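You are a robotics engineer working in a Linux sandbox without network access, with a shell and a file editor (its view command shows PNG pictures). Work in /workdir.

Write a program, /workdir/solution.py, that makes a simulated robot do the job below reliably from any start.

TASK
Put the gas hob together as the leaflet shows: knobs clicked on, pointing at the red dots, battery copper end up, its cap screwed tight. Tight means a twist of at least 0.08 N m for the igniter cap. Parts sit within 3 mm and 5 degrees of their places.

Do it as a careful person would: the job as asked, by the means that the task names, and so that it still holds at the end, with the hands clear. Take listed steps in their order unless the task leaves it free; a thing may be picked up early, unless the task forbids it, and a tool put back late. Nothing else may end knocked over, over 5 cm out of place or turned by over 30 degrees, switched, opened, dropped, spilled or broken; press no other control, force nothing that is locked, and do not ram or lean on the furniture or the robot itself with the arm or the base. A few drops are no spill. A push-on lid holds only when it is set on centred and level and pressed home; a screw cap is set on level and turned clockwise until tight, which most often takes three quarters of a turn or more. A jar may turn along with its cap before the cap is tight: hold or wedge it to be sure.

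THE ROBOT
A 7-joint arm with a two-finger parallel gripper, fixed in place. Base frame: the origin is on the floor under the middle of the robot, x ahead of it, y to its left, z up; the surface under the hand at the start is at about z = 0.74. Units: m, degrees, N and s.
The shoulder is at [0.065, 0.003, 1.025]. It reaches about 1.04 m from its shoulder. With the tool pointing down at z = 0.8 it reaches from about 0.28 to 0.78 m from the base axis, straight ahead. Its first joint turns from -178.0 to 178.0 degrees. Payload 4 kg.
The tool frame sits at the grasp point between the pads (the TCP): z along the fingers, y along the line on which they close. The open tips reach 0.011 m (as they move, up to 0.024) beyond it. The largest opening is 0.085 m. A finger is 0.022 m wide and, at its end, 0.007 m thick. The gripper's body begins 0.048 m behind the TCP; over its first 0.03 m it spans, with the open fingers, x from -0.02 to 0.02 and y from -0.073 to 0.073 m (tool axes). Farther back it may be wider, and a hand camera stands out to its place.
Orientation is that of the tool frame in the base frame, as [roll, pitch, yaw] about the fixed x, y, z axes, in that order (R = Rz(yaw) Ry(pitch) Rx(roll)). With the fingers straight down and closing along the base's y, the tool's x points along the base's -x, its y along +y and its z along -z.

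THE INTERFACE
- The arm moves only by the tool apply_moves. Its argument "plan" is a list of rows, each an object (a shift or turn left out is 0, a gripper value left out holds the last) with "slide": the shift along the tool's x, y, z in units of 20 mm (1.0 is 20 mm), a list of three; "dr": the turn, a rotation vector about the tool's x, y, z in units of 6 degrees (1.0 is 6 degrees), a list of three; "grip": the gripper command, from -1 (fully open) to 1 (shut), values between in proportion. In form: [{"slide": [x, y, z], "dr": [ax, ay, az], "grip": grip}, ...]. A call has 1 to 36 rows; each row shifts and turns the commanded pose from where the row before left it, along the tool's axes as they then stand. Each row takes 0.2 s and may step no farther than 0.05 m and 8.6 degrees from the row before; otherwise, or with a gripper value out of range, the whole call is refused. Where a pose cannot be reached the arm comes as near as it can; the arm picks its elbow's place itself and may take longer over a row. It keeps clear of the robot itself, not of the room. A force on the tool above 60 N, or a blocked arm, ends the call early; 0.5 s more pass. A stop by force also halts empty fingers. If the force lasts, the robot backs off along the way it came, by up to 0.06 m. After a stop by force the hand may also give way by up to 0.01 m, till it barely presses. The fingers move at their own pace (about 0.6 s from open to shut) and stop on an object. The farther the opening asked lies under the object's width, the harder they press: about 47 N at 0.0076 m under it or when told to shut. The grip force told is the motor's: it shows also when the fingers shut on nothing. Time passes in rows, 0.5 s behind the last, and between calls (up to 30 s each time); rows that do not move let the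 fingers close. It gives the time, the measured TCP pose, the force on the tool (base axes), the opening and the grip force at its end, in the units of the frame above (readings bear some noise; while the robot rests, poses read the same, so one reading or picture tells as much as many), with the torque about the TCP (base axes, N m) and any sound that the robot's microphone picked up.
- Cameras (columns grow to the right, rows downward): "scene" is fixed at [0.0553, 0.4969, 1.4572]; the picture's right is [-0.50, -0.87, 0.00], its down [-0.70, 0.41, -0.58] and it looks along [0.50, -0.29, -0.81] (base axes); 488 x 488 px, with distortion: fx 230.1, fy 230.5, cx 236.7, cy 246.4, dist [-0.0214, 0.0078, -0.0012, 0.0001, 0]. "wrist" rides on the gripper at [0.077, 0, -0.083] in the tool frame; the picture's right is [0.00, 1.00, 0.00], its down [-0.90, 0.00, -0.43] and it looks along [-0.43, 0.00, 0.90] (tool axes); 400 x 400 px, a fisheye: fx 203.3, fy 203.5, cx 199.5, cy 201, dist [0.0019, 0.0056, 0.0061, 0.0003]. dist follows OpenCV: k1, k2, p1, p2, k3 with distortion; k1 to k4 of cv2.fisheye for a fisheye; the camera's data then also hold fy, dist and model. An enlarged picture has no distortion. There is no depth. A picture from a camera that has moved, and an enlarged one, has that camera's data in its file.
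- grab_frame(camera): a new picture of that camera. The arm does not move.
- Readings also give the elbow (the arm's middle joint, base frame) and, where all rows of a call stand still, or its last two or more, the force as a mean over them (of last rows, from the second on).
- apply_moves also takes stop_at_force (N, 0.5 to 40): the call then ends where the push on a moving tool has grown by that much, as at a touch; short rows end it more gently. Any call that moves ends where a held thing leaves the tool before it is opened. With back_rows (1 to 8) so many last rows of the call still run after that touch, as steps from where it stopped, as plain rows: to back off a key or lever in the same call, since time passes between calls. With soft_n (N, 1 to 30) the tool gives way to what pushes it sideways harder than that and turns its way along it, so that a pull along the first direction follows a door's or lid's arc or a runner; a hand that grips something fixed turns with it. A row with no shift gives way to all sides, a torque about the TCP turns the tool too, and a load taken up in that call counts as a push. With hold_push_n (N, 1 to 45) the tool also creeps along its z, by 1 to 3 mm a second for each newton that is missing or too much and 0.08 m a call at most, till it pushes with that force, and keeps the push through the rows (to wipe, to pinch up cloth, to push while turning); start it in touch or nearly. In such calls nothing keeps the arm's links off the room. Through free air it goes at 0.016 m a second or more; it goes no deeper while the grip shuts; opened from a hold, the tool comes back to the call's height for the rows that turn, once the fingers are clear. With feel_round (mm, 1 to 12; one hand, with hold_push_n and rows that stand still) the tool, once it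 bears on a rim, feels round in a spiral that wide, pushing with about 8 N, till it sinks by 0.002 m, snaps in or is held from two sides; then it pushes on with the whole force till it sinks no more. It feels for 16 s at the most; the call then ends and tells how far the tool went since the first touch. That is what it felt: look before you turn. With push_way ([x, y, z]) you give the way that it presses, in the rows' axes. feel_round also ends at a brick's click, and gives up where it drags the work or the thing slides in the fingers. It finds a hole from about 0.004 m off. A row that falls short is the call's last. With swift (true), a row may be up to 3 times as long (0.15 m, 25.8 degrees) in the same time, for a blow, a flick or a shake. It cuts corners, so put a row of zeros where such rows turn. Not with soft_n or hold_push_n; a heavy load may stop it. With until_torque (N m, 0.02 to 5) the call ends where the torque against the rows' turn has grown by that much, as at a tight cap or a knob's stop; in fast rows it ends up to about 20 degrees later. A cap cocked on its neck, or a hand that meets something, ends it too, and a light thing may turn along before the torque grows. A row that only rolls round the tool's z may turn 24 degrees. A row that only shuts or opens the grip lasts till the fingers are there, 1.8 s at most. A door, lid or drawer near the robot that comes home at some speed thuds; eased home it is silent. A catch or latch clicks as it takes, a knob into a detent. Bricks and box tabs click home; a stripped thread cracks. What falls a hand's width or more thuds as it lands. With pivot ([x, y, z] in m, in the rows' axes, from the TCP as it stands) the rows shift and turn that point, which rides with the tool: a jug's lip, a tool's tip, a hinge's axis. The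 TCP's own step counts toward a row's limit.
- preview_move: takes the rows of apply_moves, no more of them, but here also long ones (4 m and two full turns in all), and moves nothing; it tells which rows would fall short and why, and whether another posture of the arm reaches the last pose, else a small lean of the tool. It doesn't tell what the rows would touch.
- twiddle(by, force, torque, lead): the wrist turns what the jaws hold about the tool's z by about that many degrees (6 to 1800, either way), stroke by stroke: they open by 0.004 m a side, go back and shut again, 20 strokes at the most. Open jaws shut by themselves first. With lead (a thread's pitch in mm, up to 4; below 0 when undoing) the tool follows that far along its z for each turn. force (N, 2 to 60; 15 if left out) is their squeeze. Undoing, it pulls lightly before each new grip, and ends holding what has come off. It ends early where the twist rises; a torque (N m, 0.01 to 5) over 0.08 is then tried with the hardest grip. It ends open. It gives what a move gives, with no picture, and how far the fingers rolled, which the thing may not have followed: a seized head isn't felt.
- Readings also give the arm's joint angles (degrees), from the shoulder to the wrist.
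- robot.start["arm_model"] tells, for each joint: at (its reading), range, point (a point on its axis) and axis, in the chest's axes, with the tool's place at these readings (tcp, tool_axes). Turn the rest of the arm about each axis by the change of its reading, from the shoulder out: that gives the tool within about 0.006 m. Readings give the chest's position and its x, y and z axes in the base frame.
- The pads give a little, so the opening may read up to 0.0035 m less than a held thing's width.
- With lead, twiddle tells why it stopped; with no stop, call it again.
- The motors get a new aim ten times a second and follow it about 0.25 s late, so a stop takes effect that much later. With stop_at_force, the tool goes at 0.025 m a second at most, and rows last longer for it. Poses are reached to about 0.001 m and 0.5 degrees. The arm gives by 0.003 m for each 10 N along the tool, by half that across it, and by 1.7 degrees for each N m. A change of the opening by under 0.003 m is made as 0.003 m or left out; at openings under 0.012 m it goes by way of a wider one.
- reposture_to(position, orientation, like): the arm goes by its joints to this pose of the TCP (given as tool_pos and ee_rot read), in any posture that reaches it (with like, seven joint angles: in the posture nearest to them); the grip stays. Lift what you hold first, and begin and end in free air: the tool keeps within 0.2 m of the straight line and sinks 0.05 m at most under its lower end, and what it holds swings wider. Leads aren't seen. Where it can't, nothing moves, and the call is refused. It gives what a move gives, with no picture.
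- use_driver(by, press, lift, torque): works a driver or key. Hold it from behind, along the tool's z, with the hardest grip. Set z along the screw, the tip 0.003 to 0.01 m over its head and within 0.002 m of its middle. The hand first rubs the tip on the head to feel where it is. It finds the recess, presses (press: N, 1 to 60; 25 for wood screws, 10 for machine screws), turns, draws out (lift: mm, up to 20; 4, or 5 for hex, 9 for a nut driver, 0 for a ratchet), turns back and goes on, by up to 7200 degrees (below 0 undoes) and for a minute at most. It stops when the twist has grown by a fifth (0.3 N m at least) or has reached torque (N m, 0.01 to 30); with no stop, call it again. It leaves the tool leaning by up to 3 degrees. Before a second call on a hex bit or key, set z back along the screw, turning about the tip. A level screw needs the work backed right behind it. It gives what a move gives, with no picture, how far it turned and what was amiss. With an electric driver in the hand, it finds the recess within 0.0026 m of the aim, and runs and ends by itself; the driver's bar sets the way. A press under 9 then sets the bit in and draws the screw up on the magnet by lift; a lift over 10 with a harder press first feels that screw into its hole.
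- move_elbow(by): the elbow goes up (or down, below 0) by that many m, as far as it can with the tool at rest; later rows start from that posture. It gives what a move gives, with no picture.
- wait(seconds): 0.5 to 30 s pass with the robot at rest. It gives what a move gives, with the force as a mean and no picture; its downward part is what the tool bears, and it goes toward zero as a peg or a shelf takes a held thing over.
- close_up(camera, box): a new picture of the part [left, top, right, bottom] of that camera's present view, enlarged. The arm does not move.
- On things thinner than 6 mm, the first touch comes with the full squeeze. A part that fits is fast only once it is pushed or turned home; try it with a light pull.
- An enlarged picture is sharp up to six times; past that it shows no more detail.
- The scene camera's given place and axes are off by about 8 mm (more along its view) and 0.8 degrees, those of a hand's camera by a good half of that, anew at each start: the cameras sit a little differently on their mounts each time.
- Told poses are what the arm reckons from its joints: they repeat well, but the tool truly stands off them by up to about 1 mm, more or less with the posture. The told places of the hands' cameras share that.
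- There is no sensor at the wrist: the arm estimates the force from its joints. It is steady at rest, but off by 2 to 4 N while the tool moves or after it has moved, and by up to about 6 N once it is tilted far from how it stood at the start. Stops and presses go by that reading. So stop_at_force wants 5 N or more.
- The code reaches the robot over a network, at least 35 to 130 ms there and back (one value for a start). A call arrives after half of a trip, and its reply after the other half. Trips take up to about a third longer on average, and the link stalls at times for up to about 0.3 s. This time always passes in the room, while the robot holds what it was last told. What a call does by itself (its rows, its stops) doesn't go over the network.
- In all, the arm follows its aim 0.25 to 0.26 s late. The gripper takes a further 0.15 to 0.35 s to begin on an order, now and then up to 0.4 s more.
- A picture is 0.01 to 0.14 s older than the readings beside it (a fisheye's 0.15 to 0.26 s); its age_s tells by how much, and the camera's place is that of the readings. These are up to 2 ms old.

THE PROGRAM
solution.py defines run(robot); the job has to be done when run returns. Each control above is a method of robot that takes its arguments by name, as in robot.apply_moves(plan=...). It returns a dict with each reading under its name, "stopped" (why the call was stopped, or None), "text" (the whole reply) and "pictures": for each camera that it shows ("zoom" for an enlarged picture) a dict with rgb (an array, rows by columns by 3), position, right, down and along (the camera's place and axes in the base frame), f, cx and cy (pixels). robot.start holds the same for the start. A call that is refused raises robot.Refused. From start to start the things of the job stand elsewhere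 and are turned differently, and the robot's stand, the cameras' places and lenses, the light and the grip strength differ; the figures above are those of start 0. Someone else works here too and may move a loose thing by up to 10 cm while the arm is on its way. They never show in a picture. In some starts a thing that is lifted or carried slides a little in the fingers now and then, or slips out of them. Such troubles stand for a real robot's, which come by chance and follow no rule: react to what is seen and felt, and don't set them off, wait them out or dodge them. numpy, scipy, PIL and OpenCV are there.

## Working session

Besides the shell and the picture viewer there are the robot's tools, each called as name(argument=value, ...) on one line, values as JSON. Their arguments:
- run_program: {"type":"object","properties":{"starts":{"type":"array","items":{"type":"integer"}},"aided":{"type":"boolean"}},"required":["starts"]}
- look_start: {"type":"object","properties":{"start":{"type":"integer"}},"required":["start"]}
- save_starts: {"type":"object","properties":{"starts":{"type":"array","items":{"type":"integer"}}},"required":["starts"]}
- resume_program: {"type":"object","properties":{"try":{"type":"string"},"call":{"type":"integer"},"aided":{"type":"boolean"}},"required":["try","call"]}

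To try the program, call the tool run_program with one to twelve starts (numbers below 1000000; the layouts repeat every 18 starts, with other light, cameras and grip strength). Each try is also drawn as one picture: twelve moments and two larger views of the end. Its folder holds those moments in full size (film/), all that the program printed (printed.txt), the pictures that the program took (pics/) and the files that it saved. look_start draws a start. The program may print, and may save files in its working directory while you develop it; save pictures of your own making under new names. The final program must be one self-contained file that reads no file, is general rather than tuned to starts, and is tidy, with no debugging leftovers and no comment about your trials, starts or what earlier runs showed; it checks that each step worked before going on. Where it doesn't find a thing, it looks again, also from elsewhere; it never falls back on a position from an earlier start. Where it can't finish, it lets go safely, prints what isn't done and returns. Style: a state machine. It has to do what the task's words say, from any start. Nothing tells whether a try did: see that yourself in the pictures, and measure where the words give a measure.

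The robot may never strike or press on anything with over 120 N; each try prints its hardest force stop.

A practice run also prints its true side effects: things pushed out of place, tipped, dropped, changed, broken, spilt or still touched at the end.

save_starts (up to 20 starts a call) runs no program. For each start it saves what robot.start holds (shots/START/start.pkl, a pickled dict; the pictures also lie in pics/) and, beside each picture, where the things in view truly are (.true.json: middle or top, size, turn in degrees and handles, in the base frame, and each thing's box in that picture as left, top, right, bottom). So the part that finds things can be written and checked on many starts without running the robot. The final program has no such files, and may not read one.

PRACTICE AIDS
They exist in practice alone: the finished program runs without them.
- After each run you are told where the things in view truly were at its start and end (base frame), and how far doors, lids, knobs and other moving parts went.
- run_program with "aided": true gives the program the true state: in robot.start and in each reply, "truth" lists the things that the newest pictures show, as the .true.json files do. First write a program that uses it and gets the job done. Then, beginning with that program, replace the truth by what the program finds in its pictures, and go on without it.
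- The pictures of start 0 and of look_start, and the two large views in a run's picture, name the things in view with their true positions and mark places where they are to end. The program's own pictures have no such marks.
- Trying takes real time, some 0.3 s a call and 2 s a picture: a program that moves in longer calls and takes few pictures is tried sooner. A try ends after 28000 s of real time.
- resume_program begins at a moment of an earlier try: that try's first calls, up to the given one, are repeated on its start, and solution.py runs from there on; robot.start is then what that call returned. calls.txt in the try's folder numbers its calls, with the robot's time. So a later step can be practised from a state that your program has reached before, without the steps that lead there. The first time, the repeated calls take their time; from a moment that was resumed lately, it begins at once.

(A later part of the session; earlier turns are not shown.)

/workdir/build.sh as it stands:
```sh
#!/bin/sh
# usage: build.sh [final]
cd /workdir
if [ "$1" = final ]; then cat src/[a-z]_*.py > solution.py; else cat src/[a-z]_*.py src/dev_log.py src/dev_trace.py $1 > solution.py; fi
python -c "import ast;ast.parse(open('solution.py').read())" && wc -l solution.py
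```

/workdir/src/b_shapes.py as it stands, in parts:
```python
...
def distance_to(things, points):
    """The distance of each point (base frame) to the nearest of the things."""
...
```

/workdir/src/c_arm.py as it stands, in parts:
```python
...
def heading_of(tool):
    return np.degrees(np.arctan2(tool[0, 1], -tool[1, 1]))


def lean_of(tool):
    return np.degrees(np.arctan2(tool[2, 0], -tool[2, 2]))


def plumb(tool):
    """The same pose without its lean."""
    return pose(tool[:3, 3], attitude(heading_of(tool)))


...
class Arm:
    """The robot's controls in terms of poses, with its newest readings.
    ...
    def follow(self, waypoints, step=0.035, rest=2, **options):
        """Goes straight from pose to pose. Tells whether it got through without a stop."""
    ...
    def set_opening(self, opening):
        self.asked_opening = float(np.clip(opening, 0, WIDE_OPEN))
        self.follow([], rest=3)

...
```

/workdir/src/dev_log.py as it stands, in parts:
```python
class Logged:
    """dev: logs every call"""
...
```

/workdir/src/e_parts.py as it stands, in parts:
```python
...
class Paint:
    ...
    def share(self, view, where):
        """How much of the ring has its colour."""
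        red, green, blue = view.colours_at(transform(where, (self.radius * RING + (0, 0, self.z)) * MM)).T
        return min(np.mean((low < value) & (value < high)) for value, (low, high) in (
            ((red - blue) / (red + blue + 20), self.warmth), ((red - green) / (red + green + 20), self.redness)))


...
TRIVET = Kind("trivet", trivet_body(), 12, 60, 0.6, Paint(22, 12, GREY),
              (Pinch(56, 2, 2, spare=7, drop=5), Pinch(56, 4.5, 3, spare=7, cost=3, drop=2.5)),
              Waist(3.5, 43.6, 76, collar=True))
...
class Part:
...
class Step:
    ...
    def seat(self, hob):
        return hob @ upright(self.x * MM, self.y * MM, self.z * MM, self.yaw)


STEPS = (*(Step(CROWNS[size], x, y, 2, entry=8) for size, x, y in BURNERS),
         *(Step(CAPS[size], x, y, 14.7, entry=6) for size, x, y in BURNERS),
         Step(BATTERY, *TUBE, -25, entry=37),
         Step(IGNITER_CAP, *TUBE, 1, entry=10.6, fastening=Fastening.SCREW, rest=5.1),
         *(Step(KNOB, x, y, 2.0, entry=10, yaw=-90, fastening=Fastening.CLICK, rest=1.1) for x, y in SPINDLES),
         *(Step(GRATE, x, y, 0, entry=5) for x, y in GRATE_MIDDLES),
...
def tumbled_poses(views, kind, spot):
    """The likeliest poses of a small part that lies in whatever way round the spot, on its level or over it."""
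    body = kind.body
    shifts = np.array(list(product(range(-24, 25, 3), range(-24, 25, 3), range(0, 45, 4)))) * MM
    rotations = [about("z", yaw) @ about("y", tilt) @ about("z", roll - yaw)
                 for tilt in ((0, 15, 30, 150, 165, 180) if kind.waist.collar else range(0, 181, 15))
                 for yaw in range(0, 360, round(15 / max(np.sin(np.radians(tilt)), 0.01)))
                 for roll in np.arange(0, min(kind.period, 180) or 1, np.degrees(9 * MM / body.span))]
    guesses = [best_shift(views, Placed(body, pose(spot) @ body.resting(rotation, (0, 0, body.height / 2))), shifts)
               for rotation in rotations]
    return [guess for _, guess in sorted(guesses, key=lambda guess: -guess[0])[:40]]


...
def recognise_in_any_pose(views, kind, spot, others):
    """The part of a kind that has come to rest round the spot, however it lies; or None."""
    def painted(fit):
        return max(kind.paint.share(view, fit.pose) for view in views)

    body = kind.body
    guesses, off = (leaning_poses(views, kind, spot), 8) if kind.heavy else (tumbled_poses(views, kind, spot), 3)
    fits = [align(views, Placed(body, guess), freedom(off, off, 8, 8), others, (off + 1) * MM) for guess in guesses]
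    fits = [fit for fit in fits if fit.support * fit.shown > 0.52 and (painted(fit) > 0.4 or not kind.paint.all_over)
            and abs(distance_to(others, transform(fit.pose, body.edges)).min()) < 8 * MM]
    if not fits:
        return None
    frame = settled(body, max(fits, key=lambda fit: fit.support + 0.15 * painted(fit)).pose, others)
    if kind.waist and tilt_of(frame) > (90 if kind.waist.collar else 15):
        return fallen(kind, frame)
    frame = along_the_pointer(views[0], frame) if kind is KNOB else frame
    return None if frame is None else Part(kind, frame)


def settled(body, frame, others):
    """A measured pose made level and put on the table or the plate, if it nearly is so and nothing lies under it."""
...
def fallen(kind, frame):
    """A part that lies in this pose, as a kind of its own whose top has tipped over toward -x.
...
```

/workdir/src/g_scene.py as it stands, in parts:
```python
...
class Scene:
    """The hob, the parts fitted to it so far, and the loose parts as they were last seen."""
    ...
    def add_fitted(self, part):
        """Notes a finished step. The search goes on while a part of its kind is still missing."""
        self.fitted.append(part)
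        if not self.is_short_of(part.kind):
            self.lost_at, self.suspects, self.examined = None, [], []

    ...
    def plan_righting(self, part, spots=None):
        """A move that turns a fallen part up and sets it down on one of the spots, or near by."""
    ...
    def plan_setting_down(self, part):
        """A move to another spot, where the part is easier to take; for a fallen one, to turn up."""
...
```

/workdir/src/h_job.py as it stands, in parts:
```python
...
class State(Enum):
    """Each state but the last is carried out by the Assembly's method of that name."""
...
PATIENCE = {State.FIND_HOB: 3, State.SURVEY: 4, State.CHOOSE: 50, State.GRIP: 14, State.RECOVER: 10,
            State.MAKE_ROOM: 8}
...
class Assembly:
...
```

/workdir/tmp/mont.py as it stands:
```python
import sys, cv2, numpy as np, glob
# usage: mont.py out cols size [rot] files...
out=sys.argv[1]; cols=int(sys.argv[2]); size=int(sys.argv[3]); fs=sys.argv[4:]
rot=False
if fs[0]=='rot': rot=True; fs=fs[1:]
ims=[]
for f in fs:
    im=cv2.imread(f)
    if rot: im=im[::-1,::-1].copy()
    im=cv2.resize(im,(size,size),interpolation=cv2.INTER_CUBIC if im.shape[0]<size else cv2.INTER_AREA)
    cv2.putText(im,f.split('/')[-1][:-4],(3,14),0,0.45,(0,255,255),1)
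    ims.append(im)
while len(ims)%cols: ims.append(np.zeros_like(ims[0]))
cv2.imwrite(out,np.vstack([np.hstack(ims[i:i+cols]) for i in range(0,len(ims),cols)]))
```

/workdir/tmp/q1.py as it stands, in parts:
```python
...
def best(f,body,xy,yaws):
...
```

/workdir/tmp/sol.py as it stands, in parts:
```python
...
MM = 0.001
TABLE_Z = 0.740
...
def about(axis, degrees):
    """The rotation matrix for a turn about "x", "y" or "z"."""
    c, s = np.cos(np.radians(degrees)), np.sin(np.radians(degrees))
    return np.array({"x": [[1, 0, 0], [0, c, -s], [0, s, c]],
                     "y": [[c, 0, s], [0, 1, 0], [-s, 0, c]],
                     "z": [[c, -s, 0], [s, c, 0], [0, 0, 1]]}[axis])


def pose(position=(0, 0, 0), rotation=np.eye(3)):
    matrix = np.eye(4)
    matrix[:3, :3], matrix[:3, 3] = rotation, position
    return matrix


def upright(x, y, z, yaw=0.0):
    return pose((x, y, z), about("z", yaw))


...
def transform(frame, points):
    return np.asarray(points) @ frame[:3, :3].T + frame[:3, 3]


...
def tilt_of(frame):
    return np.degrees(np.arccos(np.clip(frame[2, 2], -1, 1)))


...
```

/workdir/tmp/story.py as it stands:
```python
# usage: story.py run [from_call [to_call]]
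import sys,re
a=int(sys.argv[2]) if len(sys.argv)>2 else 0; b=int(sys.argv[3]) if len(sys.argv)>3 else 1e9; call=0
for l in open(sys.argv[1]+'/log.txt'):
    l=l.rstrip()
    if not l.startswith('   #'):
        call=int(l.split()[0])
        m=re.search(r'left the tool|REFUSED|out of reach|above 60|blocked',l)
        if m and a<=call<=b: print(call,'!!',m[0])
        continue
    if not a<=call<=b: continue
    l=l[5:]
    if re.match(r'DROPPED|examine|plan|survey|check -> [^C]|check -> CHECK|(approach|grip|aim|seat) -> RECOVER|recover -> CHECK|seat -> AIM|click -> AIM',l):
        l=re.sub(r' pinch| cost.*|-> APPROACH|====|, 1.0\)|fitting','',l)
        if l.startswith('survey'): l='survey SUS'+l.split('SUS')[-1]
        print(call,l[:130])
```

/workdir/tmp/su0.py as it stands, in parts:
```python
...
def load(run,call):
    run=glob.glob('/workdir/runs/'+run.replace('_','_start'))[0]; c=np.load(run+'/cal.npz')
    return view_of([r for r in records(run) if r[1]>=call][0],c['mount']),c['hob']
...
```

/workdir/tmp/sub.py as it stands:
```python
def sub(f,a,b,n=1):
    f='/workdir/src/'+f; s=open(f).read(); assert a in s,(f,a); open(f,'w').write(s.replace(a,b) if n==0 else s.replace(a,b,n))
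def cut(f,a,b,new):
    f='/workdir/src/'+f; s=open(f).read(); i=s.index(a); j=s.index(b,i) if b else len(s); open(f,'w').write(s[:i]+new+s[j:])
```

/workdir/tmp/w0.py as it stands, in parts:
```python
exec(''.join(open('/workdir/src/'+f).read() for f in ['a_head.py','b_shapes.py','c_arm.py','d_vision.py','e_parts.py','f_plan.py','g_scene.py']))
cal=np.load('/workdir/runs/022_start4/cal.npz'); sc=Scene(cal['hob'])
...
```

```bash
cd /workdir && cat > tmp/ed.py <<'EOF'
exec(open('/workdir/tmp/sub.py').read())
sub('e_parts.py','''    """The likeliest poses of a small part that lies in whatever way round the spot, on its level or over it."""
    body = kind.body
''','''    """The likeliest poses of a small part that lies in whatever way round the spot, on its level or over it.

    Every tilt gets its share of them.
    """
    body, tilts = kind.body, (0, 15, 30, 150, 165, 180) if kind.waist.collar else range(0, 181, 15)
''')
sub('e_parts.py','''                 for tilt in ((0, 15, 30, 150, 165, 180) if kind.waist.collar else range(0, 181, 15))
''','''                 for tilt in tilts
''')
sub('e_parts.py','''    return [guess for _, guess in sorted(guesses, key=lambda guess: -guess[0])[:40]]
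''','''    guesses = [guess for _, guess in sorted(guesses, key=lambda guess: -guess[0])]
    rest = [[guess for guess in guesses[36:] if round(tilt_of(guess)) == tilt] for tilt in tilts]
    return guesses[:36] + [guess for of_tilt in rest for guess in of_tilt[:30 // len(tilts)]]
''')
sub('e_parts.py','''        return max(kind.paint.share(view, fit.pose) for view in views)

''','''        return max(kind.paint.share(view, fit.pose) for view in views)

    def afloat(fit):
        return abs(distance_to(others, transform(fit.pose, body.edges)).min()) / MM

''')
cut('e_parts.py','''    fits = [fit for fit in fits if fit.support * fit.shown > 0.52''','''    if not fits:''','''    fits = [fit for fit in fits if fit.support * fit.shown > 0.52 and afloat(fit) < 8
            and (painted(fit) > 0.4 or not kind.paint.all_over)]
''')
sub('e_parts.py','''    frame = settled(body, max(fits, key=lambda fit: fit.support + 0.15 * painted(fit)).pose, others)
''','''    best = max(fits, key=lambda fit: fit.support + 0.15 * painted(fit) - 0.01 * afloat(fit))
    frame = settled(body, best.pose, others)
''')
EOF
cat tmp/sub.py; python tmp/ed.py && sed -n '/^def tumbled_poses/,/^def settled/p' src/e_parts.py && timeout 550 python tmp/t3.py
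```

```text
def sub(f,a,b,n=1):
    f='/workdir/src/'+f; s=open(f).read(); assert a in s,(f,a); open(f,'w').write(s.replace(a,b) if n==0 else s.replace(a,b,n))
def cut(f,a,b,new):
    f='/workdir/src/'+f; s=open(f).read(); i=s.index(a); j=s.index(b,i) if b else len(s); open(f,'w').write(s[:i]+new+s[j:])
def tumbled_poses(views, kind, spot):
    """The likeliest poses of a small part that lies in whatever way round the spot, on its level or over it.

    Every tilt gets its share of them.
    """
    body, tilts = kind.body, (0, 15, 30, 150, 165, 180) if kind.waist.collar else range(0, 181, 15)
    shifts = np.array(list(product(range(-24, 25, 3), range(-24, 25, 3), range(0, 45, 4)))) * MM
    rotations = [about("z", yaw) @ about("y", tilt) @ about("z", roll - yaw)
                 for tilt in tilts
                 for yaw in range(0, 360, round(15 / max(np.sin(np.radians(tilt)), 0.01)))
                 for roll in np.arange(0, min(kind.period, 180) or 1, np.degrees(9 * MM / body.span))]
    guesses = [best_shift(views, Placed(body, pose(spot) @ body.resting(rotation, (0, 0, body.height / 2))), shifts)
               for rotation in rotations]
    guesses = [guess for _, guess in sorted(guesses, key=lambda guess: -guess[0])]
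    rest = [[guess for guess in guesses[36:] if round(tilt_of(guess)) == tilt] for tilt in tilts]
    return guesses[:36] + [guess for of_tilt in rest for guess in of_tilt[:30 // len(tilts)]]


def leaning_poses(views, kind, spot):
    """The likeliest poses of a large part near the spot that stands on the table or the plate and may lean."""
    slopes = [(0, 0), *product((9, 18, 27), range(0, 360, 45))]
    windows = [upright(*spot[:2], z + 0.7 * kind.body.span * np.sin(np.radians(tilt)), way)
               @ pose(rotation=about("y", tilt)) for z, (tilt, way) in product((TABLE_Z, PLATE_Z), slopes)]
    return [guess for window, view in product(windows, views)
            for guess in candidates(view, kind.body, kind.face * MM, kind.period, window, 0.26, 0.15)[:1]]


def recognise_in_any_pose(views, kind, spot, others):
    """The part of a kind that has come to rest round the spot, however it lies; or None."""
    def painted(fit):
        return max(kind.paint.share(view, fit.pose) for view in views)

    def afloat(fit):
        return abs(distance_to(others, transform(fit.pose, body.edges)).min()) / MM

    body = kind.body
    guesses, off = (leaning_poses(views, kind, spot), 8) if kind.heavy else (tumbled_poses(views, kind, spot), 3)
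    fits = [align(views, Placed(body, guess), freedom(off, off, 8, 8), others, (off + 1) * MM) for guess in guesses]
    fits = [fit for fit in fits if fit.support * fit.shown > 0.52 and afloat(fit) < 8
            and (painted(fit) > 0.4 or not kind.paint.all_over)]
    if not fits:
        return None
    best = max(fits, key=lambda fit: fit.support + 0.15 * painted(fit) - 0.01 * afloat(fit))
    frame = settled(body, best.pose, others)
    if kind.waist and tilt_of(frame) > (90 if kind.waist.collar else 15):
        return fallen(kind, frame)
    frame = along_the_pointer(views[0], frame) if kind is KNOB else frame
    return None if frame is None else Part(kind, frame)


def settled(body, frame, others):
372 15s (104, array([ 0.2628, -0.2826,  0.74  ])) up (0.67, 2) flipped (0.75, 179)
394 16s (104, array([ 0.2628, -0.2825,  0.74  ])) up (0.6, 3) flipped (0.64, 179)
404 15s (104, array([ 0.2628, -0.2824,  0.74  ])) up (0.67, 2) flipped (0.74, 179)
041_start14 tilt 0 z 0.852 24s (0, array([ 0.4692, -0.084 ,  0.8515])) up (0.75, 0) flipped (0.62, 180)
042_start10 tilt 14 z 0.84 20s (0, array([ 0.3778, -0.2181,  0.8395])) up (0.7, 14) flipped (0.57, 166)
042_start10 tilt 9 z 0.85 22s (0, array([ 0.4182, -0.1292,  0.8503])) up (0.73, 9) flipped (0.57, 171)
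```

```bash
cd /workdir && cat > tmp/t6.py <<'EOF'
exec(open('/workdir/tmp/t1.py').read())
sc=Scene(hob); sc.fitted=[Part(s.kind,s.seat(hob)) for s in STEPS[:16]]
def flipped(x,y,yaw): return fallen(TRIVET,upright(x,y,TABLE_Z+.012,yaw)@pose(rotation=about('y',180)))
def tell(m): return m and (round(m.cost,1),m.end[:3,3],'pick',round(heading_of(m.start@m.grasp)),round(lean_of(m.start@m.grasp)),'set',round(heading_of(m.end@m.grasp)),round(lean_of(m.end@m.grasp)),round(tilt_of(m.end)))
for x,y,yaw in ((.263,-.283,10),(.35,-.5,0),(.35,-.5,30),(.45,-.35,20),(.6,-.45,40),(.3,.45,0)):
    p=flipped(x,y,yaw); t=time.time(); m=sc.plan_righting(p); print((x,y,yaw),'right',tell(m),'%.0fs'%(time.time()-t),flush=True)
    if not m:
        m=sc.plan_setting_down(p); print('     down',tell(m),'%.0fs'%(time.time()-t),flush=True)
        if m: print('     then',tell(sc.plan_righting(Part(p.kind,m.end))))
EOF
timeout 550 python tmp/t6.py
```

```text
(0.263, -0.283, 10) right None 1s
     down (np.float64(1.5), array([ 0.4403, -0.4009,  0.74  ]), 'pick', -80, 0, 'set', -45, 0, 0) 2s
     then (np.float64(14.8), array([ 0.3859, -0.4025,  0.7897]), 'pick', 15, 50, 'set', 165, -54, 104)
(0.35, -0.5, 0) right (np.float64(14.2), array([ 0.3256, -0.5241,  0.7897]), 'pick', -150, 50, 'set', 150, -54, 104) 1s
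(0.35, -0.5, 30) right (np.float64(14.6), array([ 0.3256, -0.5241,  0.7897]), 'pick', -120, 50, 'set', 150, -54, 104) 1s
(0.45, -0.35, 20) right (np.float64(14.5), array([ 0.4459, -0.3109,  0.7897]), 'pick', 50, 50, 'set', 180, -54, 104) 1s
(0.6, -0.45, 40) right (np.float64(13.9), array([ 0.5361, -0.3707,  0.7897]), 'pick', 10, 50, 'set', 180, -54, 104) 1s
(0.3, 0.45, 0) right (np.float64(14.6), array([0.3241, 0.4104, 0.7897]), 'pick', -30, 50, 'set', -165, -54, 104) 1s
```

```bash
cd /workdir && python - <<'EOF'
import numpy as np
c=np.load('/workdir/tmp/cal113.npz')
open('/workdir/tmp/res113.py','w').write(f'''
def run(robot):
    global _LOG
    _LOG = r = Logged(robot)
    r.start = robot.grab_frame(camera="wrist") | dict()
    r.start = {{**robot.start, "pictures": r.start["pictures"]}}
    a = Assembly(r); a.arm.asked_opening = a.arm.opening
    a.eye.mount = a.eye.mount @ np.array({c['change'].tolist()}); hob = np.array({c['hob'].tolist()})
    np.savez('cal.npz', hob=hob, mount=a.eye.mount)
    a.scene = sc = Scene(hob)
    for s in STEPS[:16]: sc.add_fitted(Part(s.kind, s.seat(hob)))
    state = State.SEARCH
    while state is not State.DONE:
        a.visits[state] += 1
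        if a.visits[state] > PATIENCE.get(state, np.inf): state = State.FINISH
        state = getattr(a, state.value)()
    print(len(sc.fitted))
''')
EOF
cat src/dev_log.py; ./build.sh tmp/res113.py
```

```text
class Logged:
    """dev: logs every call"""
    SKIP = ('time_s','tool_pos','ee_rot','ft_force','moment','gripper_width','grasp_force','joint angles','stopped','text','elbow','chest position','chest axes','truth','pictures','mean force',"joints allow a turn about the tool's z of")
    def __init__(s, robot):
        s._r = robot; s.start = robot.start; s.Refused = robot.Refused; s.out = open('log.txt', 'w', buffering=1); s.n = 0; s.truth = robot.start.get('truth'); s.views = open('views.jsonl', 'w', buffering=1); s.last = robot.start; s.tag = ''
    def say(s, *a):
        print('   #', *a, file=s.out)
    def __getattr__(s, name):
        def call(**k):
            s.n += 1
            try:
                r = getattr(s._r, name)(**k)
            except s._r.Refused as e:
                print(s.n, name, 'REFUSED', e, file=s.out); raise
            if 'truth' in r: s.truth = r['truth']
            a = {x: (len(v) if x == 'plan' else v) for x, v in k.items() if x not in ('camera', 'like', 'position', 'orientation')}
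            if name == 'close_up':
                import json; print(json.dumps([s.n, s.tag, s.last['tool_pos'], s.last['ee_rot'], s.last['gripper_width']]), file=s.views)
            if 'tool_pos' in r:
                s.last = r
                print(s.n, name[:5], ' '.join(f'{x}={v}' for x, v in a.items()), f"t{r['time_s']}", np.round(np.array(r['tool_pos']) * 1000, 1).tolist(), r['ee_rot'], 'F', r['ft_force'], 'M', r['moment'], 'w', round(r['gripper_width'] * 1000, 1), 'g', r['grasp_force'],
                      'q', np.round(r['joint angles']).astype(int).tolist(), (r['stopped'] or '')[:60], [(x[:20], str(v)[:110]) for x, v in r.items() if x not in s.SKIP and not x.startswith('stopped in')] or '', file=s.out)
            else:
                print(s.n, name, a, file=s.out)
            return r
        return call
np.set_printoptions(precision=4, suppress=True, linewidth=170)
1703 solution.py
```

resume_program(try="046_start113", call=329)

```text
start 113: the program ran to its end; ended at 1922 s after 285 calls; force stops 0; side effects: none; picture: runs/047_start113/film.png
truly, at the start (base frame, m): large burner crown middle [0.371, 0.39, 0.749], turned 176.0 degrees; large burner cap middle [0.404, -0.385, 0.747], turned -133.0 degrees; medium burner crown middle [0.286, 0.345, 0.749], turned 54.0 degrees; medium burner cap middle [0.405, -0.263, 0.747], turned -110.0 degrees; small burner crown middle [0.291, 0.251, 0.749], turned 19.0 degrees; small burner cap middle [0.301, -0.296, 0.747], turned -29.0 degrees; medium burner crown middle [0.28, 0.102, 0.749], turned 120.0 degrees; medium burner cap middle [0.304, -0.38, 0.747], turned 111.0 degrees; pan grate middle [0.613, 0.463, 0.761], turned -80.0 degrees; pan grate middle [0.637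, -0.367, 0.761], turned -90.0 degrees; coffee pot trivet middle [0.344, -0.539, 0.746], turned 118.0 degrees; igniter battery middle [0.5, -0.515, 0.765], turned -106.0 degrees; hob knob middle [0.318, 0.496, 0.751], turned 8.0 degrees; hob knob middle [0.333, 0.555, 0.751], turned 43.0 degrees; hob knob middle [0.419, 0.647, 0.751], turned -134.0 degrees; igniter cap middle [0.583, -0.518, 0.757], turned 141.0 degrees
truly, at the end (base frame, m): large burner crown middle [0.427, 0.195, 0.821], turned 146.0 degrees; large burner cap middle [0.428, 0.195, 0.832], turned -57.0 degrees; medium burner cap middle [0.574, 0.195, 0.832], turned -34.0 degrees; small burner cap middle [0.427, -0.005, 0.832], turned 13.0 degrees; medium burner crown middle [0.574, 0.195, 0.821], turned 134.0 degrees; medium burner cap middle [0.574, -0.006, 0.832], turned 171.0 degrees; pan grate middle [0.501, 0.195, 0.831], turned -90.0 degrees; pan grate middle [0.501, -0.004, 0.831], turned -90.0 degrees; coffee pot trivet middle [0.372, -0.462, 0.746], turned -30.0 degrees; hob knob middle [0.561, -0.155, 0.824], turned -90.0 degrees; hob knob middle [0.5, -0.155, 0.824], turned -90.0 degrees; hob knob middle [0.439, -0.155, 0.824], turned -90.0 degrees; hob knob middle [0.378, -0.155, 0.824], turned -90.0 degrees; igniter cap middle [0.622, -0.155, 0.828], turned 112.0 degrees; table gas hob middle [0.511, 0.052, 0.783], turned -90.0 degrees
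The trivet has slipped out of the fingers.
The trivet has slipped out of the fingers.
16
```

```bash
cd /workdir; python tmp/story.py runs/047_start113 | cut -c1-150 | head -40; sed -n 1,75p runs/047_start113/log.txt | cut -c1-210
```

```text
7 examine -> PLAN 15.0s ('trivet', 104, 180, 0.263, -0.283, 0.74, 0.8)
7 plan  2.2s  trivet/103 at [0.263, -0.283, 0.74]  False w43.6 yaw180 lean 0
24 examine -> PLAN 14.3s ('trivet', 104, 180, 0.44, -0.401, 0.74, 0.8)
24 plan  0.6s  trivet/103 at [0.44, -0.401, 0.74]  False w43.6 yaw0 lean 50
45 examine -> CHOOSE 15.8s None
50 examine -> PLAN 15.4s ('trivet', 104, 180, 0.368, -0.358, 0.74, 0.8)
50 plan  0.6s  trivet/103 at [0.368, -0.358, 0.74]  False w43.6 yaw0 lean 50
68 examine -> CHOOSE 15.9s None
73 examine -> PLAN 15.2s ('trivet', 104, 180, 0.316, -0.385, 0.74, 0.8)
73 plan  2.2s  trivet/104 at [0.316, -0.385, 0.74]  False w43.6 yaw180 lean 0
91 examine -> PLAN 14.6s ('trivet', 104, 180, 0.35, -0.46, 0.74, 0.8)
91 plan  0.6s  trivet/103 at [0.35, -0.46, 0.74]  False w43.6 yaw0 lean 50
110 examine -> CHOOSE 17.2s None
115 examine -> PLAN 15.9s ('trivet', 104, 180, 0.362, -0.375, 0.74, 0.8)
115 plan  0.7s  trivet/103 at [0.362, -0.375, 0.74]  False w43.6 yaw0 lean 50
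133 examine -> CHOOSE 16.8s None
138 examine -> PLAN 16.3s ('trivet', 104, 180, 0.327, -0.367, 0.74, 0.8)
138 plan  2.3s  trivet/103 at [0.327, -0.367, 0.74]  False w43.6 yaw180 lean 0
156 examine -> PLAN 15.6s ('trivet', 104, 180, 0.44, -0.4, 0.74, 0.8)
156 plan  0.7s  trivet/103 at [0.44, -0.4, 0.74]  False w43.6 yaw0 lean 50
175 examine -> CHOOSE 15.7s None
180 examine -> PLAN 15.8s ('trivet', 104, 180, 0.37, -0.355, 0.74, 0.8)
180 plan  0.7s  trivet/103 at [0.37, -0.355, 0.74]  False w43.6 yaw0 lean 50
185 !! left the tool
195 examine -> PLAN 16.5s ('trivet', 104, 180, 0.368, -0.355, 0.74, 0.8)
195 plan  0.7s  trivet/103 at [0.368, -0.355, 0.74]  False w43.6 yaw0 lean 50
199 !! left the tool
199 grip -> RECOVER 0.0s
209 examine -> PLAN 15.7s ('trivet', 104, 180, 0.368, -0.369, 0.74, 0.8)
209 plan  0.7s  trivet/103 at [0.368, -0.369, 0.74]  False w43.6 yaw0 lean 50
227 examine -> CHOOSE 16.9s None
232 examine -> PLAN 15.4s ('trivet', 104, 180, 0.327, -0.378, 0.74, 0.8)
232 plan  2.2s  trivet/103 at [0.327, -0.378, 0.74]  False w43.6 yaw180 lean 0
250 examine -> PLAN 15.8s ('trivet', 104, 180, 0.351, -0.46, 0.74, 0.8)
250 plan  0.7s  trivet/103 at [0.351, -0.46, 0.74]  False w43.6 yaw0 lean 50
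254 !! left the tool
254 grip -> RECOVER 0.0s
264 examine -> PLAN 15.1s ('trivet', 104, 180, 0.369, -0.464, 0.74, 0.8)
264 plan  0.7s  trivet/103 at [0.369, -0.464, 0.74]  False w43.6 yaw0 lean 50
269 !! left the tool
1 apply plan=7 t911.0 [253.3, -268.2, 1079.8] [-179.9, -2.1, -54.3] F [0.5, 0.5, -1.0] M [-0.13, -0.19, -0.01] w 63.2 g 0.0 q [-38, 1, 17, 100, 0, 78, 1]  
2 close_up {'box': [113, 57, 283, 227]}
   # search -> CHOOSE 1.3s ([('trivet', 0, 0.263, -0.282, 0.74, 0.75)], 'SUS', [[0.263, -0.282, 0.74]])
   # choose -> EXAMINE 0.0s 
3 apply plan=10 t914.9 [253.2, -268.6, 969.7] [-180.0, -2.0, -114.4] F [0.6, -0.2, -0.3] M [0.04, 0.02, 0.26] w 63.2 g 0.1 q [-35, 8, 20, 114, -1, 58, -59]  
4 repos  t916.4 [252.3, -267.9, 969.6] [-179.9, -2.1, -114.4] F [0.7, -0.2, -0.5] M [0.06, -0.05, 0.22] w 63.2 g 0.1 q [-50, 8, 3, 114, 2, 58, -62]  
5 close_up {'box': [127, 99, 248, 219]}
6 apply plan=18 t920.7 [253.1, -267.8, 970.1] [-179.9, -2.3, 5.8] F [0.3, -0.2, 1.4] M [0.01, -0.12, 0.11] w 63.2 g 0.0 q [-61, 8, -5, 113, -2, 58, 62]  
7 close_up {'box': [146, 99, 267, 220]}
   # examine -> PLAN 15.0s ('trivet', 104, 180, 0.263, -0.283, 0.74, 0.8)
   # plan -> APPROACH 2.2s ==== trivet/103 at [0.263, -0.283, 0.74] fitting False pinch w43.6 yaw180 lean 0 cost 1.5
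8 apply plan=9 t939.0 [273.0, -288.0, 826.7] [179.9, 0.1, -28.0] F [0.3, -1.2, -0.4] M [0.05, -0.07, 0.15] w 60.5 g 0.2 q [-55, 27, -2, 121, 2, 33, 24]  
9 close_up {'box': [119, 123, 273, 277]}
   # approach fit s0.82 v1.00 d [-0.2, 0.4, 0.0] r [0.0, 0.0, 0.4]
   # approach -> GRIP 0.1s 
10 apply plan=16 stop_at_force=6 t942.9 [272.3, -287.4, 768.3] [-180.0, 0.1, -28.0] F [0.7, 0.2, 0.3] M [0.18, -0.05, 0.01] w 60.5 g 0.0 q [-55, 35, -1, 123, 2, 22, 23]  
11 apply plan=3 t944.7 [272.5, -287.6, 768.2] [-180.0, 0.1, -28.0] F [0.8, 0.1, 0.2] M [0.12, -0.05, 0.03] w 42.9 g 37.4 q [-55, 35, -1, 123, 2, 22, 23]  
   # grip -> CARRY 0.0s 
12 apply plan=7 t946.6 [272.8, -288.7, 895.0] [179.9, 0.1, -28.0] F [0.2, 0.3, -2.3] M [-0.12, -0.13, -0.15] w 42.9 g 37.6 q [-56, 19, -2, 116, 1, 46, 25]  
13 apply plan=10 t949.2 [448.4, -408.8, 895.2] [-179.9, -0.2, -45.1] F [-0.3, -0.8, -1.8] M [0.14, -0.23, 0.12] w 42.9 g 37.4 q [-46, 42, 1, 74, -1, 64, 2]  
   # carry -> AIM 0.0s 
14 close_up {'box': [98, 117, 293, 311]}
   # held s0.80 v0.73 d [-0.1, 0.6, -0.2] r [-0.1, 0.4, -0.5]
   # aim -> SEAT 0.1s 
15 apply plan=34 stop_at_force=6 t956.9 [447.6, -407.8, 768.0] [179.8, 0.2, -44.6] F [-0.5, -0.9, 0.9] M [0.21, -0.2, 0.21] w 42.9 g 37.9 q [-46, 52, 1, 80, -1, 48, 3] stopped in row 34: the force on the tool c
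   # seat -> LET_GO 0.0s height left -0.4
16 apply plan=3 t958.6 [447.6, -407.8, 768.0] [179.8, 0.2, -44.6] F [-0.6, -0.5, 0.8] M [0.17, -0.15, 0.23] w 60.0 g 0.0 q [-46, 52, 1, 80, -1, 48, 3]  
17 apply plan=6 t960.4 [447.8, -407.4, 818.0] [179.8, 0.3, -44.6] F [0.4, 0.6, -0.3] M [0.03, 0.01, -0.09] w 60.0 g 0.1 q [-46, 47, 1, 78, -1, 55, 3]  
   # let_go -> SEARCH 0.0s 
18 apply plan=11 t963.2 [427.6, -386.6, 1080.8] [-179.9, -11.5, -9.9] F [-0.4, 1.1, 0.4] M [0.02, -0.2, -0.04] w 60.0 g 0.0 q [-56, 25, -9, 70, -4, 77, 39]  
19 close_up {'box': [121, 83, 287, 249]}
   # search -> CHOOSE 0.8s ([('trivet', 0, 0.44, -0.401, 0.74, 0.77)], 'SUS', [[0.448, -0.407, 0.74]])
   # choose -> EXAMINE 0.0s 
20 apply plan=15 t967.6 [419.4, -380.1, 970.2] [-180.0, -10.9, -106.7] F [-0.3, -0.4, -1.1] M [0.0, -0.19, 0.14] w 60.0 g 0.0 q [-31, 29, 16, 83, 2, 63, -63]  
21 close_up {'box': [123, 119, 240, 236]}
22 apply plan=18 t971.9 [420.2, -380.2, 970.2] [-179.7, -11.0, 13.4] F [-0.4, -0.6, 0.5] M [0.04, -0.2, 0.1] w 60.0 g 0.0 q [-66, 31, -22, 82, 1, 63, 61]  
23 repos  t973.6 [419.6, -379.7, 970.4] [-179.7, -11.1, 13.5] F [0.0, -0.2, 0.3] M [-0.1, -0.2, 0.17] w 60.0 g 0.1 q [-53, 29, 0, 83, -11, 64, 71]  
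24 close_up {'box': [154, 119, 271, 236]}
   # examine -> PLAN 14.3s ('trivet', 104, 180, 0.44, -0.401, 0.74, 0.8)
   # plan -> APPROACH 0.6s ==== trivet/103 at [0.44, -0.401, 0.74] fitting False pinch w43.6 yaw0 lean 50 cost 14.8
25 apply plan=14 t990.7 [431.1, -402.7, 827.5] [179.9, -50.1, 15.5] F [0.2, 1.4, 0.6] M [-0.12, 0.26, -0.12] w 60.0 g 0.1 q [-92, 55, -30, 98, -44, 39, 126]  
26 close_up {'box': [123, 193, 271, 341]}
   # approach fit s0.76 v0.93 d [-0.1, -1.0, 0.0] r [0.0, 0.0, 0.5]
   # approach -> GRIP 0.1s 
27 apply plan=16 stop_at_force=6 t994.6 [430.9, -404.9, 768.3] [179.9, -50.1, 16.0] F [0.1, 2.0, 0.6] M [-0.26, 0.02, -0.13] w 60.0 g 0.0 q [-92, 63, -31, 96, -43, 35, 130]  
28 apply plan=3 t996.1 [430.7, -404.5, 768.8] [180.0, -50.1, 16.0] F [0.0, 1.7, -0.2] M [-0.26, -0.11, -0.09] w 42.9 g 37.6 q [-92, 63, -31, 96, -43, 35, 130]  
   # grip -> CARRY 0.0s 
29 apply plan=7 t998.1 [430.4, -402.0, 895.7] [180.0, -49.9, 15.4] F [0.0, 0.8, -2.2] M [-0.01, -0.04, -0.15] w 42.9 g 37.4 q [-91, 47, -29, 97, -43, 45, 118]  
30 apply plan=36 t1006.0 [356.1, -395.1, 924.4] [-179.9, 46.3, 164.8] F [-0.6, 1.5, -2.0] M [-0.08, -0.1, 0.08] w 41.9 g 33.3 q [-42, 32, 49, 124, -90, 64, -45]  
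31 apply plan=3 t1007.2 [357.1, -395.3, 919.1] [-179.7, 53.8, 165.5] F [-0.4, 1.5, -1.8] M [-0.03, 0.05, 0.0] w 41.9 g 33.3 q [-48, 36, 45, 128, -98, 72, -33]  
   # carry -> AIM 0.0s 
32 close_up {'box': [78, 35, 310, 267]}
   # held s0.70 v0.54 d [1.7, -1.0, -2.5] r [-2.6, -0.6, -0.2]
33 apply plan=3 t1009.0 [354.0, -393.1, 918.9] [179.4, 54.4, 161.9] F [-0.3, 1.2, -1.8] M [0.06, 0.13, -0.02] w 41.9 g 34.5 q [-48, 35, 45, 130, -100, 72, -32]  
   # aim -> AIM 0.6s 
34 close_up {'box': [82, 39, 308, 265]}
   # held s0.77 v0.52 d [-0.1, -0.1, 0.2] r [-0.5, 0.7, -2.5]
   # aim -> SEAT 0.5s 
35 apply plan=34 stop_at_force=6 t1017.2 [353.6, -393.6, 792.8] [-176.6, 54.2, 163.7] F [-3.1, 1.0, 1.9] M [0.16, 0.11, 0.19] w 41.9 g 33.7 q [-52, 58, 37, 133, -120, 82, -11] stopped in row 34: the force on th
   # seat -> LET_GO 0.0s height left -0.4
36 apply plan=3 t1018.7 [353.6, -393.5, 792.6] [-176.6, 54.2, 163.7] F [-2.7, 1.1, 1.0] M [0.08, 0.13, 0.26] w 60.0 g 0.1 q [-52, 58, 37, 133, -120, 82, -11]  
37 apply plan=18 stop_at_force=8 t1022.9 [268.1, -364.1, 793.7] [-176.6, 54.2, 163.7] F [-0.8, 1.1, -0.6] M [0.14, -0.02, 0.04] w 60.0 g 0.0 q [-66, 60, 41, 139, -107, 91, 2]  
38 apply plan=6 t1024.7 [267.7, -364.4, 843.2] [-176.6, 54.2, 163.8] F [-0.5, 1.6, -0.5] M [0.06, 0.22, -0.07] w 60.0 g 0.0 q [-64, 50, 46, 140, -101, 87, -5]  
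   # let_go -> SEARCH 0.0s 
39 apply plan=26 t1030.6 [253.6, -338.2, 1080.3] [179.9, -5.4, -90.2] F [1.6, 0.3, -0.4] M [-0.06, -0.09, 0.09] w 60.0 g 0.0 q [-5, 11, 65, 94, -8, 76, -19]  
40 repos  t1034.3 [253.1, -338.2, 1079.6] [-179.9, -5.5, -90.8] F [-0.1, 0.3, 0.3] M [-0.13, -0.14, 0.08] w 60.0 g 0.1 q [-56, 7, 3, 93, 2, 75, -33]  
41 close_up {'box': [107, 63, 276, 232]}
   # search -> CHOOSE 0.8s ([('trivet', 0, 0.366, -0.358, 0.74, 0.64)], 'SUS', [[0.268, -0.364, 0.74]])
   # choose -> EXAMINE 0.0s 
42 apply plan=6 t1036.8 [252.9, -338.0, 969.9] [-179.9, -5.4, -120.3] F [-0.4, -0.2, 1.0] M [-0.19, -0.24, 0.0] w 60.0 g 0.0 q [-54, 14, 3, 106, 5, 58, -66]  
43 close_up {'box': [121, 104, 241, 223]}
44 apply plan=18 t1041.1 [252.8, -338.3, 970.0] [-180.0, -5.2, -0.3] F [0.3, -0.9, -0.1] M [0.14, -0.16, 0.15] w 60.0 g 0.0 q [-78, 15, -18, 105, 0, 58, 61]  
45 close_up {'box': [153, 103, 272, 223]}
   # examine -> CHOOSE 15.8s None
   # choose -> EXAMINE 0.0s 
```

```bash
cd /workdir && head -3 runs/047_start113/calls.txt; sed -n '325,372p' runs/047_start113/calls.txt | tr '\n' ';'; ls runs/047_start113/pics | grep zoom.png | sort -n | head -20 | tr '\n' ' '; python tmp/mont.py tmp/m.png 4 380 $(ls runs/047_start113/pics/*zoom.png | sort -V | sed -n '9,16p')
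```

```text
1 7.2 s reposture_to
2 7.2 s close_up
3 10.5 s apply_moves
325 894.0 s close_up;326 905.5 s apply_moves;327 905.6 s close_up;328 906.8 s apply_moves;329 909.0 s apply_moves;330 909.0 s grab_frame;331 911.0 s apply_moves;332 911.0 s close_up;333 914.9 s apply_moves;334 916.4 s reposture_to;335 916.5 s close_up;336 920.7 s apply_moves;337 920.8 s close_up;338 939.0 s apply_moves;339 939.1 s close_up;340 942.9 s apply_moves;341 944.7 s apply_moves;342 946.6 s apply_moves;343 949.2 s apply_moves;344 949.3 s close_up;345 956.9 s apply_moves;346 958.6 s apply_moves;347 960.4 s apply_moves;348 963.2 s apply_moves;349 963.2 s close_up;350 967.6 s apply_moves;351 967.7 s close_up;352 971.9 s apply_moves;353 973.6 s reposture_to;354 973.6 s close_up;355 990.7 s apply_moves;356 990.8 s close_up;357 994.6 s apply_moves;358 996.1 s apply_moves;359 998.1 s apply_moves;360 1006.0 s apply_moves;361 1007.2 s apply_moves;362 1007.2 s close_up;363 1009.0 s apply_moves;364 1009.0 s close_up;365 1017.2 s apply_moves;366 1018.7 s apply_moves;367 1022.9 s apply_moves;368 1024.7 s apply_moves;369 1030.6 s apply_moves;370 1034.3 s reposture_to;371 1034.3 s close_up;372 1036.8 s apply_moves;382_zoom.png 385_zoom.png 387_zoom.png 390_zoom.png 395_zoom.png 400_zoom.png 402_zoom.png 405_zoom.png 408_zoom.png 414_zoom.png 416_zoom.png 423_zoom.png 425_zoom.png 427_zoom.png 430_zoom.png 433_zoom.png 435_zoom.png 440_zoom.png 448_zoom.png 450_zoom.png 
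```

View /workdir/tmp/m.png

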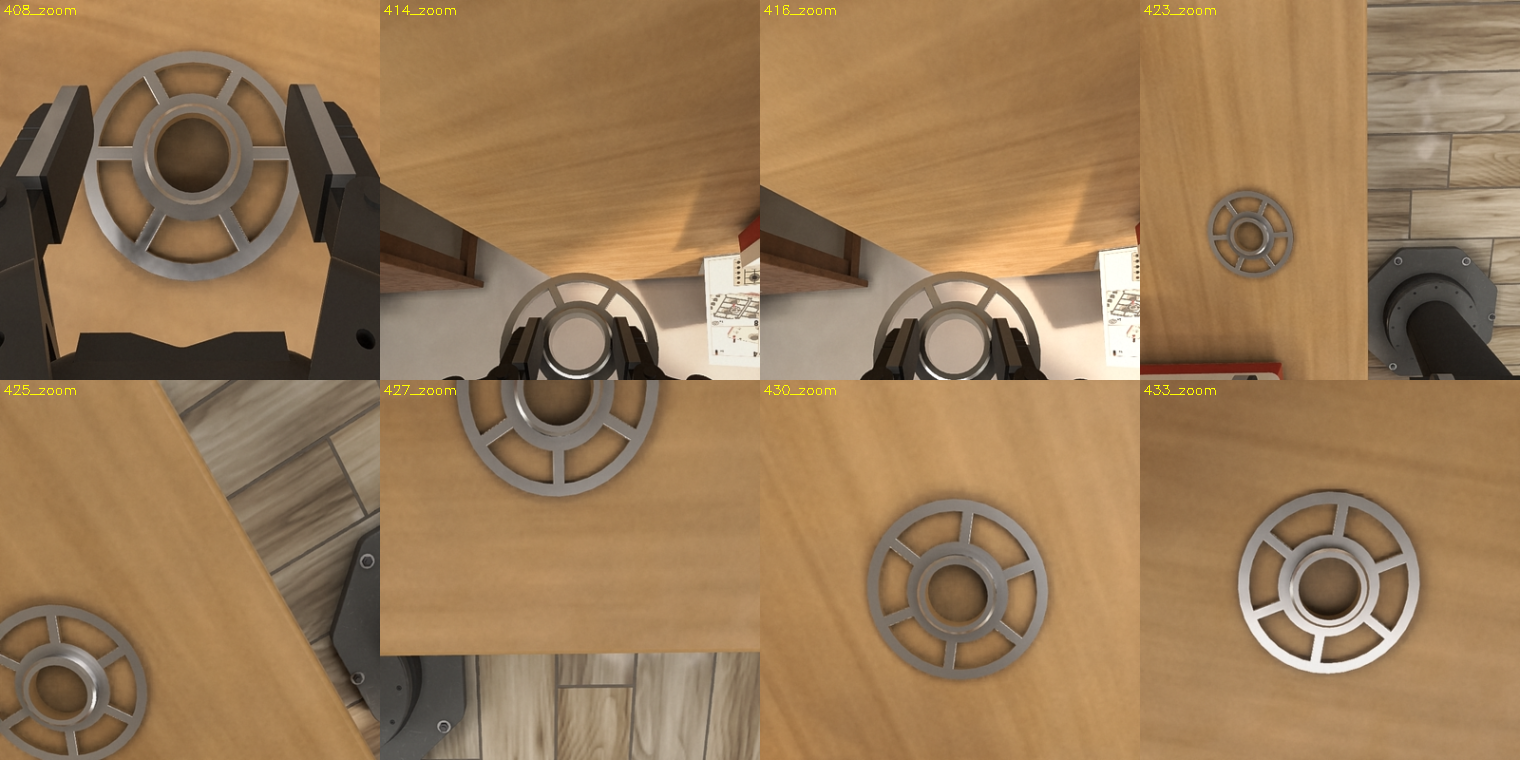

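```bash
cd /workdir && cat > tmp/e2.py <<'EOF'
def run(robot):
    r = Logged(robot); arm = Arm(r); arm.asked_opening = 0
    def shot(tag):
        w = r.close_up(camera="wrist", box=[70, 110, 330, 370])["pictures"]["zoom"]["rgb"]
        s = robot.grab_frame(camera="scene")["pictures"]["scene"]
        p = np.array([0.35, -0.39, 0.79]) - s["position"]
        u, v = (s[c] + s["f"] * np.dot(p, s[a]) / np.dot(p, s["along"]) for c, a in (("cx", "right"), ("cy", "down")))
        z = r.close_up(camera="scene", box=[int(u - 35), int(v - 35), int(u + 35), int(v + 35)])["pictures"]["zoom"]["rgb"]
        cv2.imwrite(f"s_{tag}.png", np.vstack([cv2.resize(np.asarray(i)[:, :, ::-1], (300, 300)) for i in (w, z)]))
    shot(0)
    arm.set_opening(0.0596); shot(1)
    for i in range(2, 6):
        arm.follow([pose(0.02 * plumb(arm.aim)[:3, 0]) @ arm.aim], 5 * MM, 2, stop_at_force=8); shot(i)
EOF
./build.sh tmp/e2.py
```

```text
1699 solution.py
```

resume_program(try="047_start113", call=365)

```text
start 113: the program ran to its end; ended at 1027 s after 23 calls; force stops 0; side effects: hob trivet is still touched; picture: runs/048_start113/film.png
truly, at the start (base frame, m): large burner crown middle [0.371, 0.39, 0.749], turned 176.0 degrees; large burner cap middle [0.404, -0.385, 0.747], turned -133.0 degrees; medium burner crown middle [0.286, 0.345, 0.749], turned 54.0 degrees; medium burner cap middle [0.405, -0.263, 0.747], turned -110.0 degrees; small burner crown middle [0.291, 0.251, 0.749], turned 19.0 degrees; small burner cap middle [0.301, -0.296, 0.747], turned -29.0 degrees; medium burner crown middle [0.28, 0.102, 0.749], turned 120.0 degrees; medium burner cap middle [0.304, -0.38, 0.747], turned 111.0 degrees; pan grate middle [0.613, 0.463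, 0.761], turned -80.0 degrees; pan grate middle [0.637, -0.367, 0.761], turned -90.0 degrees; coffee pot trivet middle [0.344, -0.539, 0.746], turned 118.0 degrees; igniter battery middle [0.5, -0.515, 0.765], turned -106.0 degrees; hob knob middle [0.318, 0.496, 0.751], turned 8.0 degrees; hob knob middle [0.333, 0.555, 0.751], turned 43.0 degrees; hob knob middle [0.419, 0.647, 0.751], turned -134.0 degrees; igniter cap middle [0.583, -0.518, 0.757], turned 141.0 degrees
truly, at the end (base frame, m): large burner cap middle [0.428, 0.195, 0.832], turned -57.0 degrees; medium burner cap middle [0.574, 0.195, 0.832], turned -34.0 degrees; small burner cap middle [0.427, -0.005, 0.832], turned 13.0 degrees; medium burner cap middle [0.574, -0.006, 0.832], turned 171.0 degrees; pan grate middle [0.501, 0.195, 0.831], turned -90.0 degrees; pan grate middle [0.501, -0.004, 0.831], turned -90.0 degrees; coffee pot trivet middle [0.312, -0.381, 0.773], turned 25.0 degrees; hob knob middle [0.561, -0.155, 0.824], turned -90.0 degrees; hob knob middle [0.5, -0.155, 0.824], turned -90.0 degrees; hob knob middle [0.439, -0.155, 0.824], turned -90.0 degrees; hob knob middle [0.378, -0.155, 0.824], turned -90.0 degrees; igniter cap middle [0.622, -0.155, 0.828], turned 112.0 degrees
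```

```bash
cd /workdir && python -c "
import cv2,numpy as np
cv2.imwrite('tmp/m.png',np.hstack([cv2.imread(f'runs/048_start113/s_{i}.png') for i in range(6)]))"
```

```text
(no output)
```

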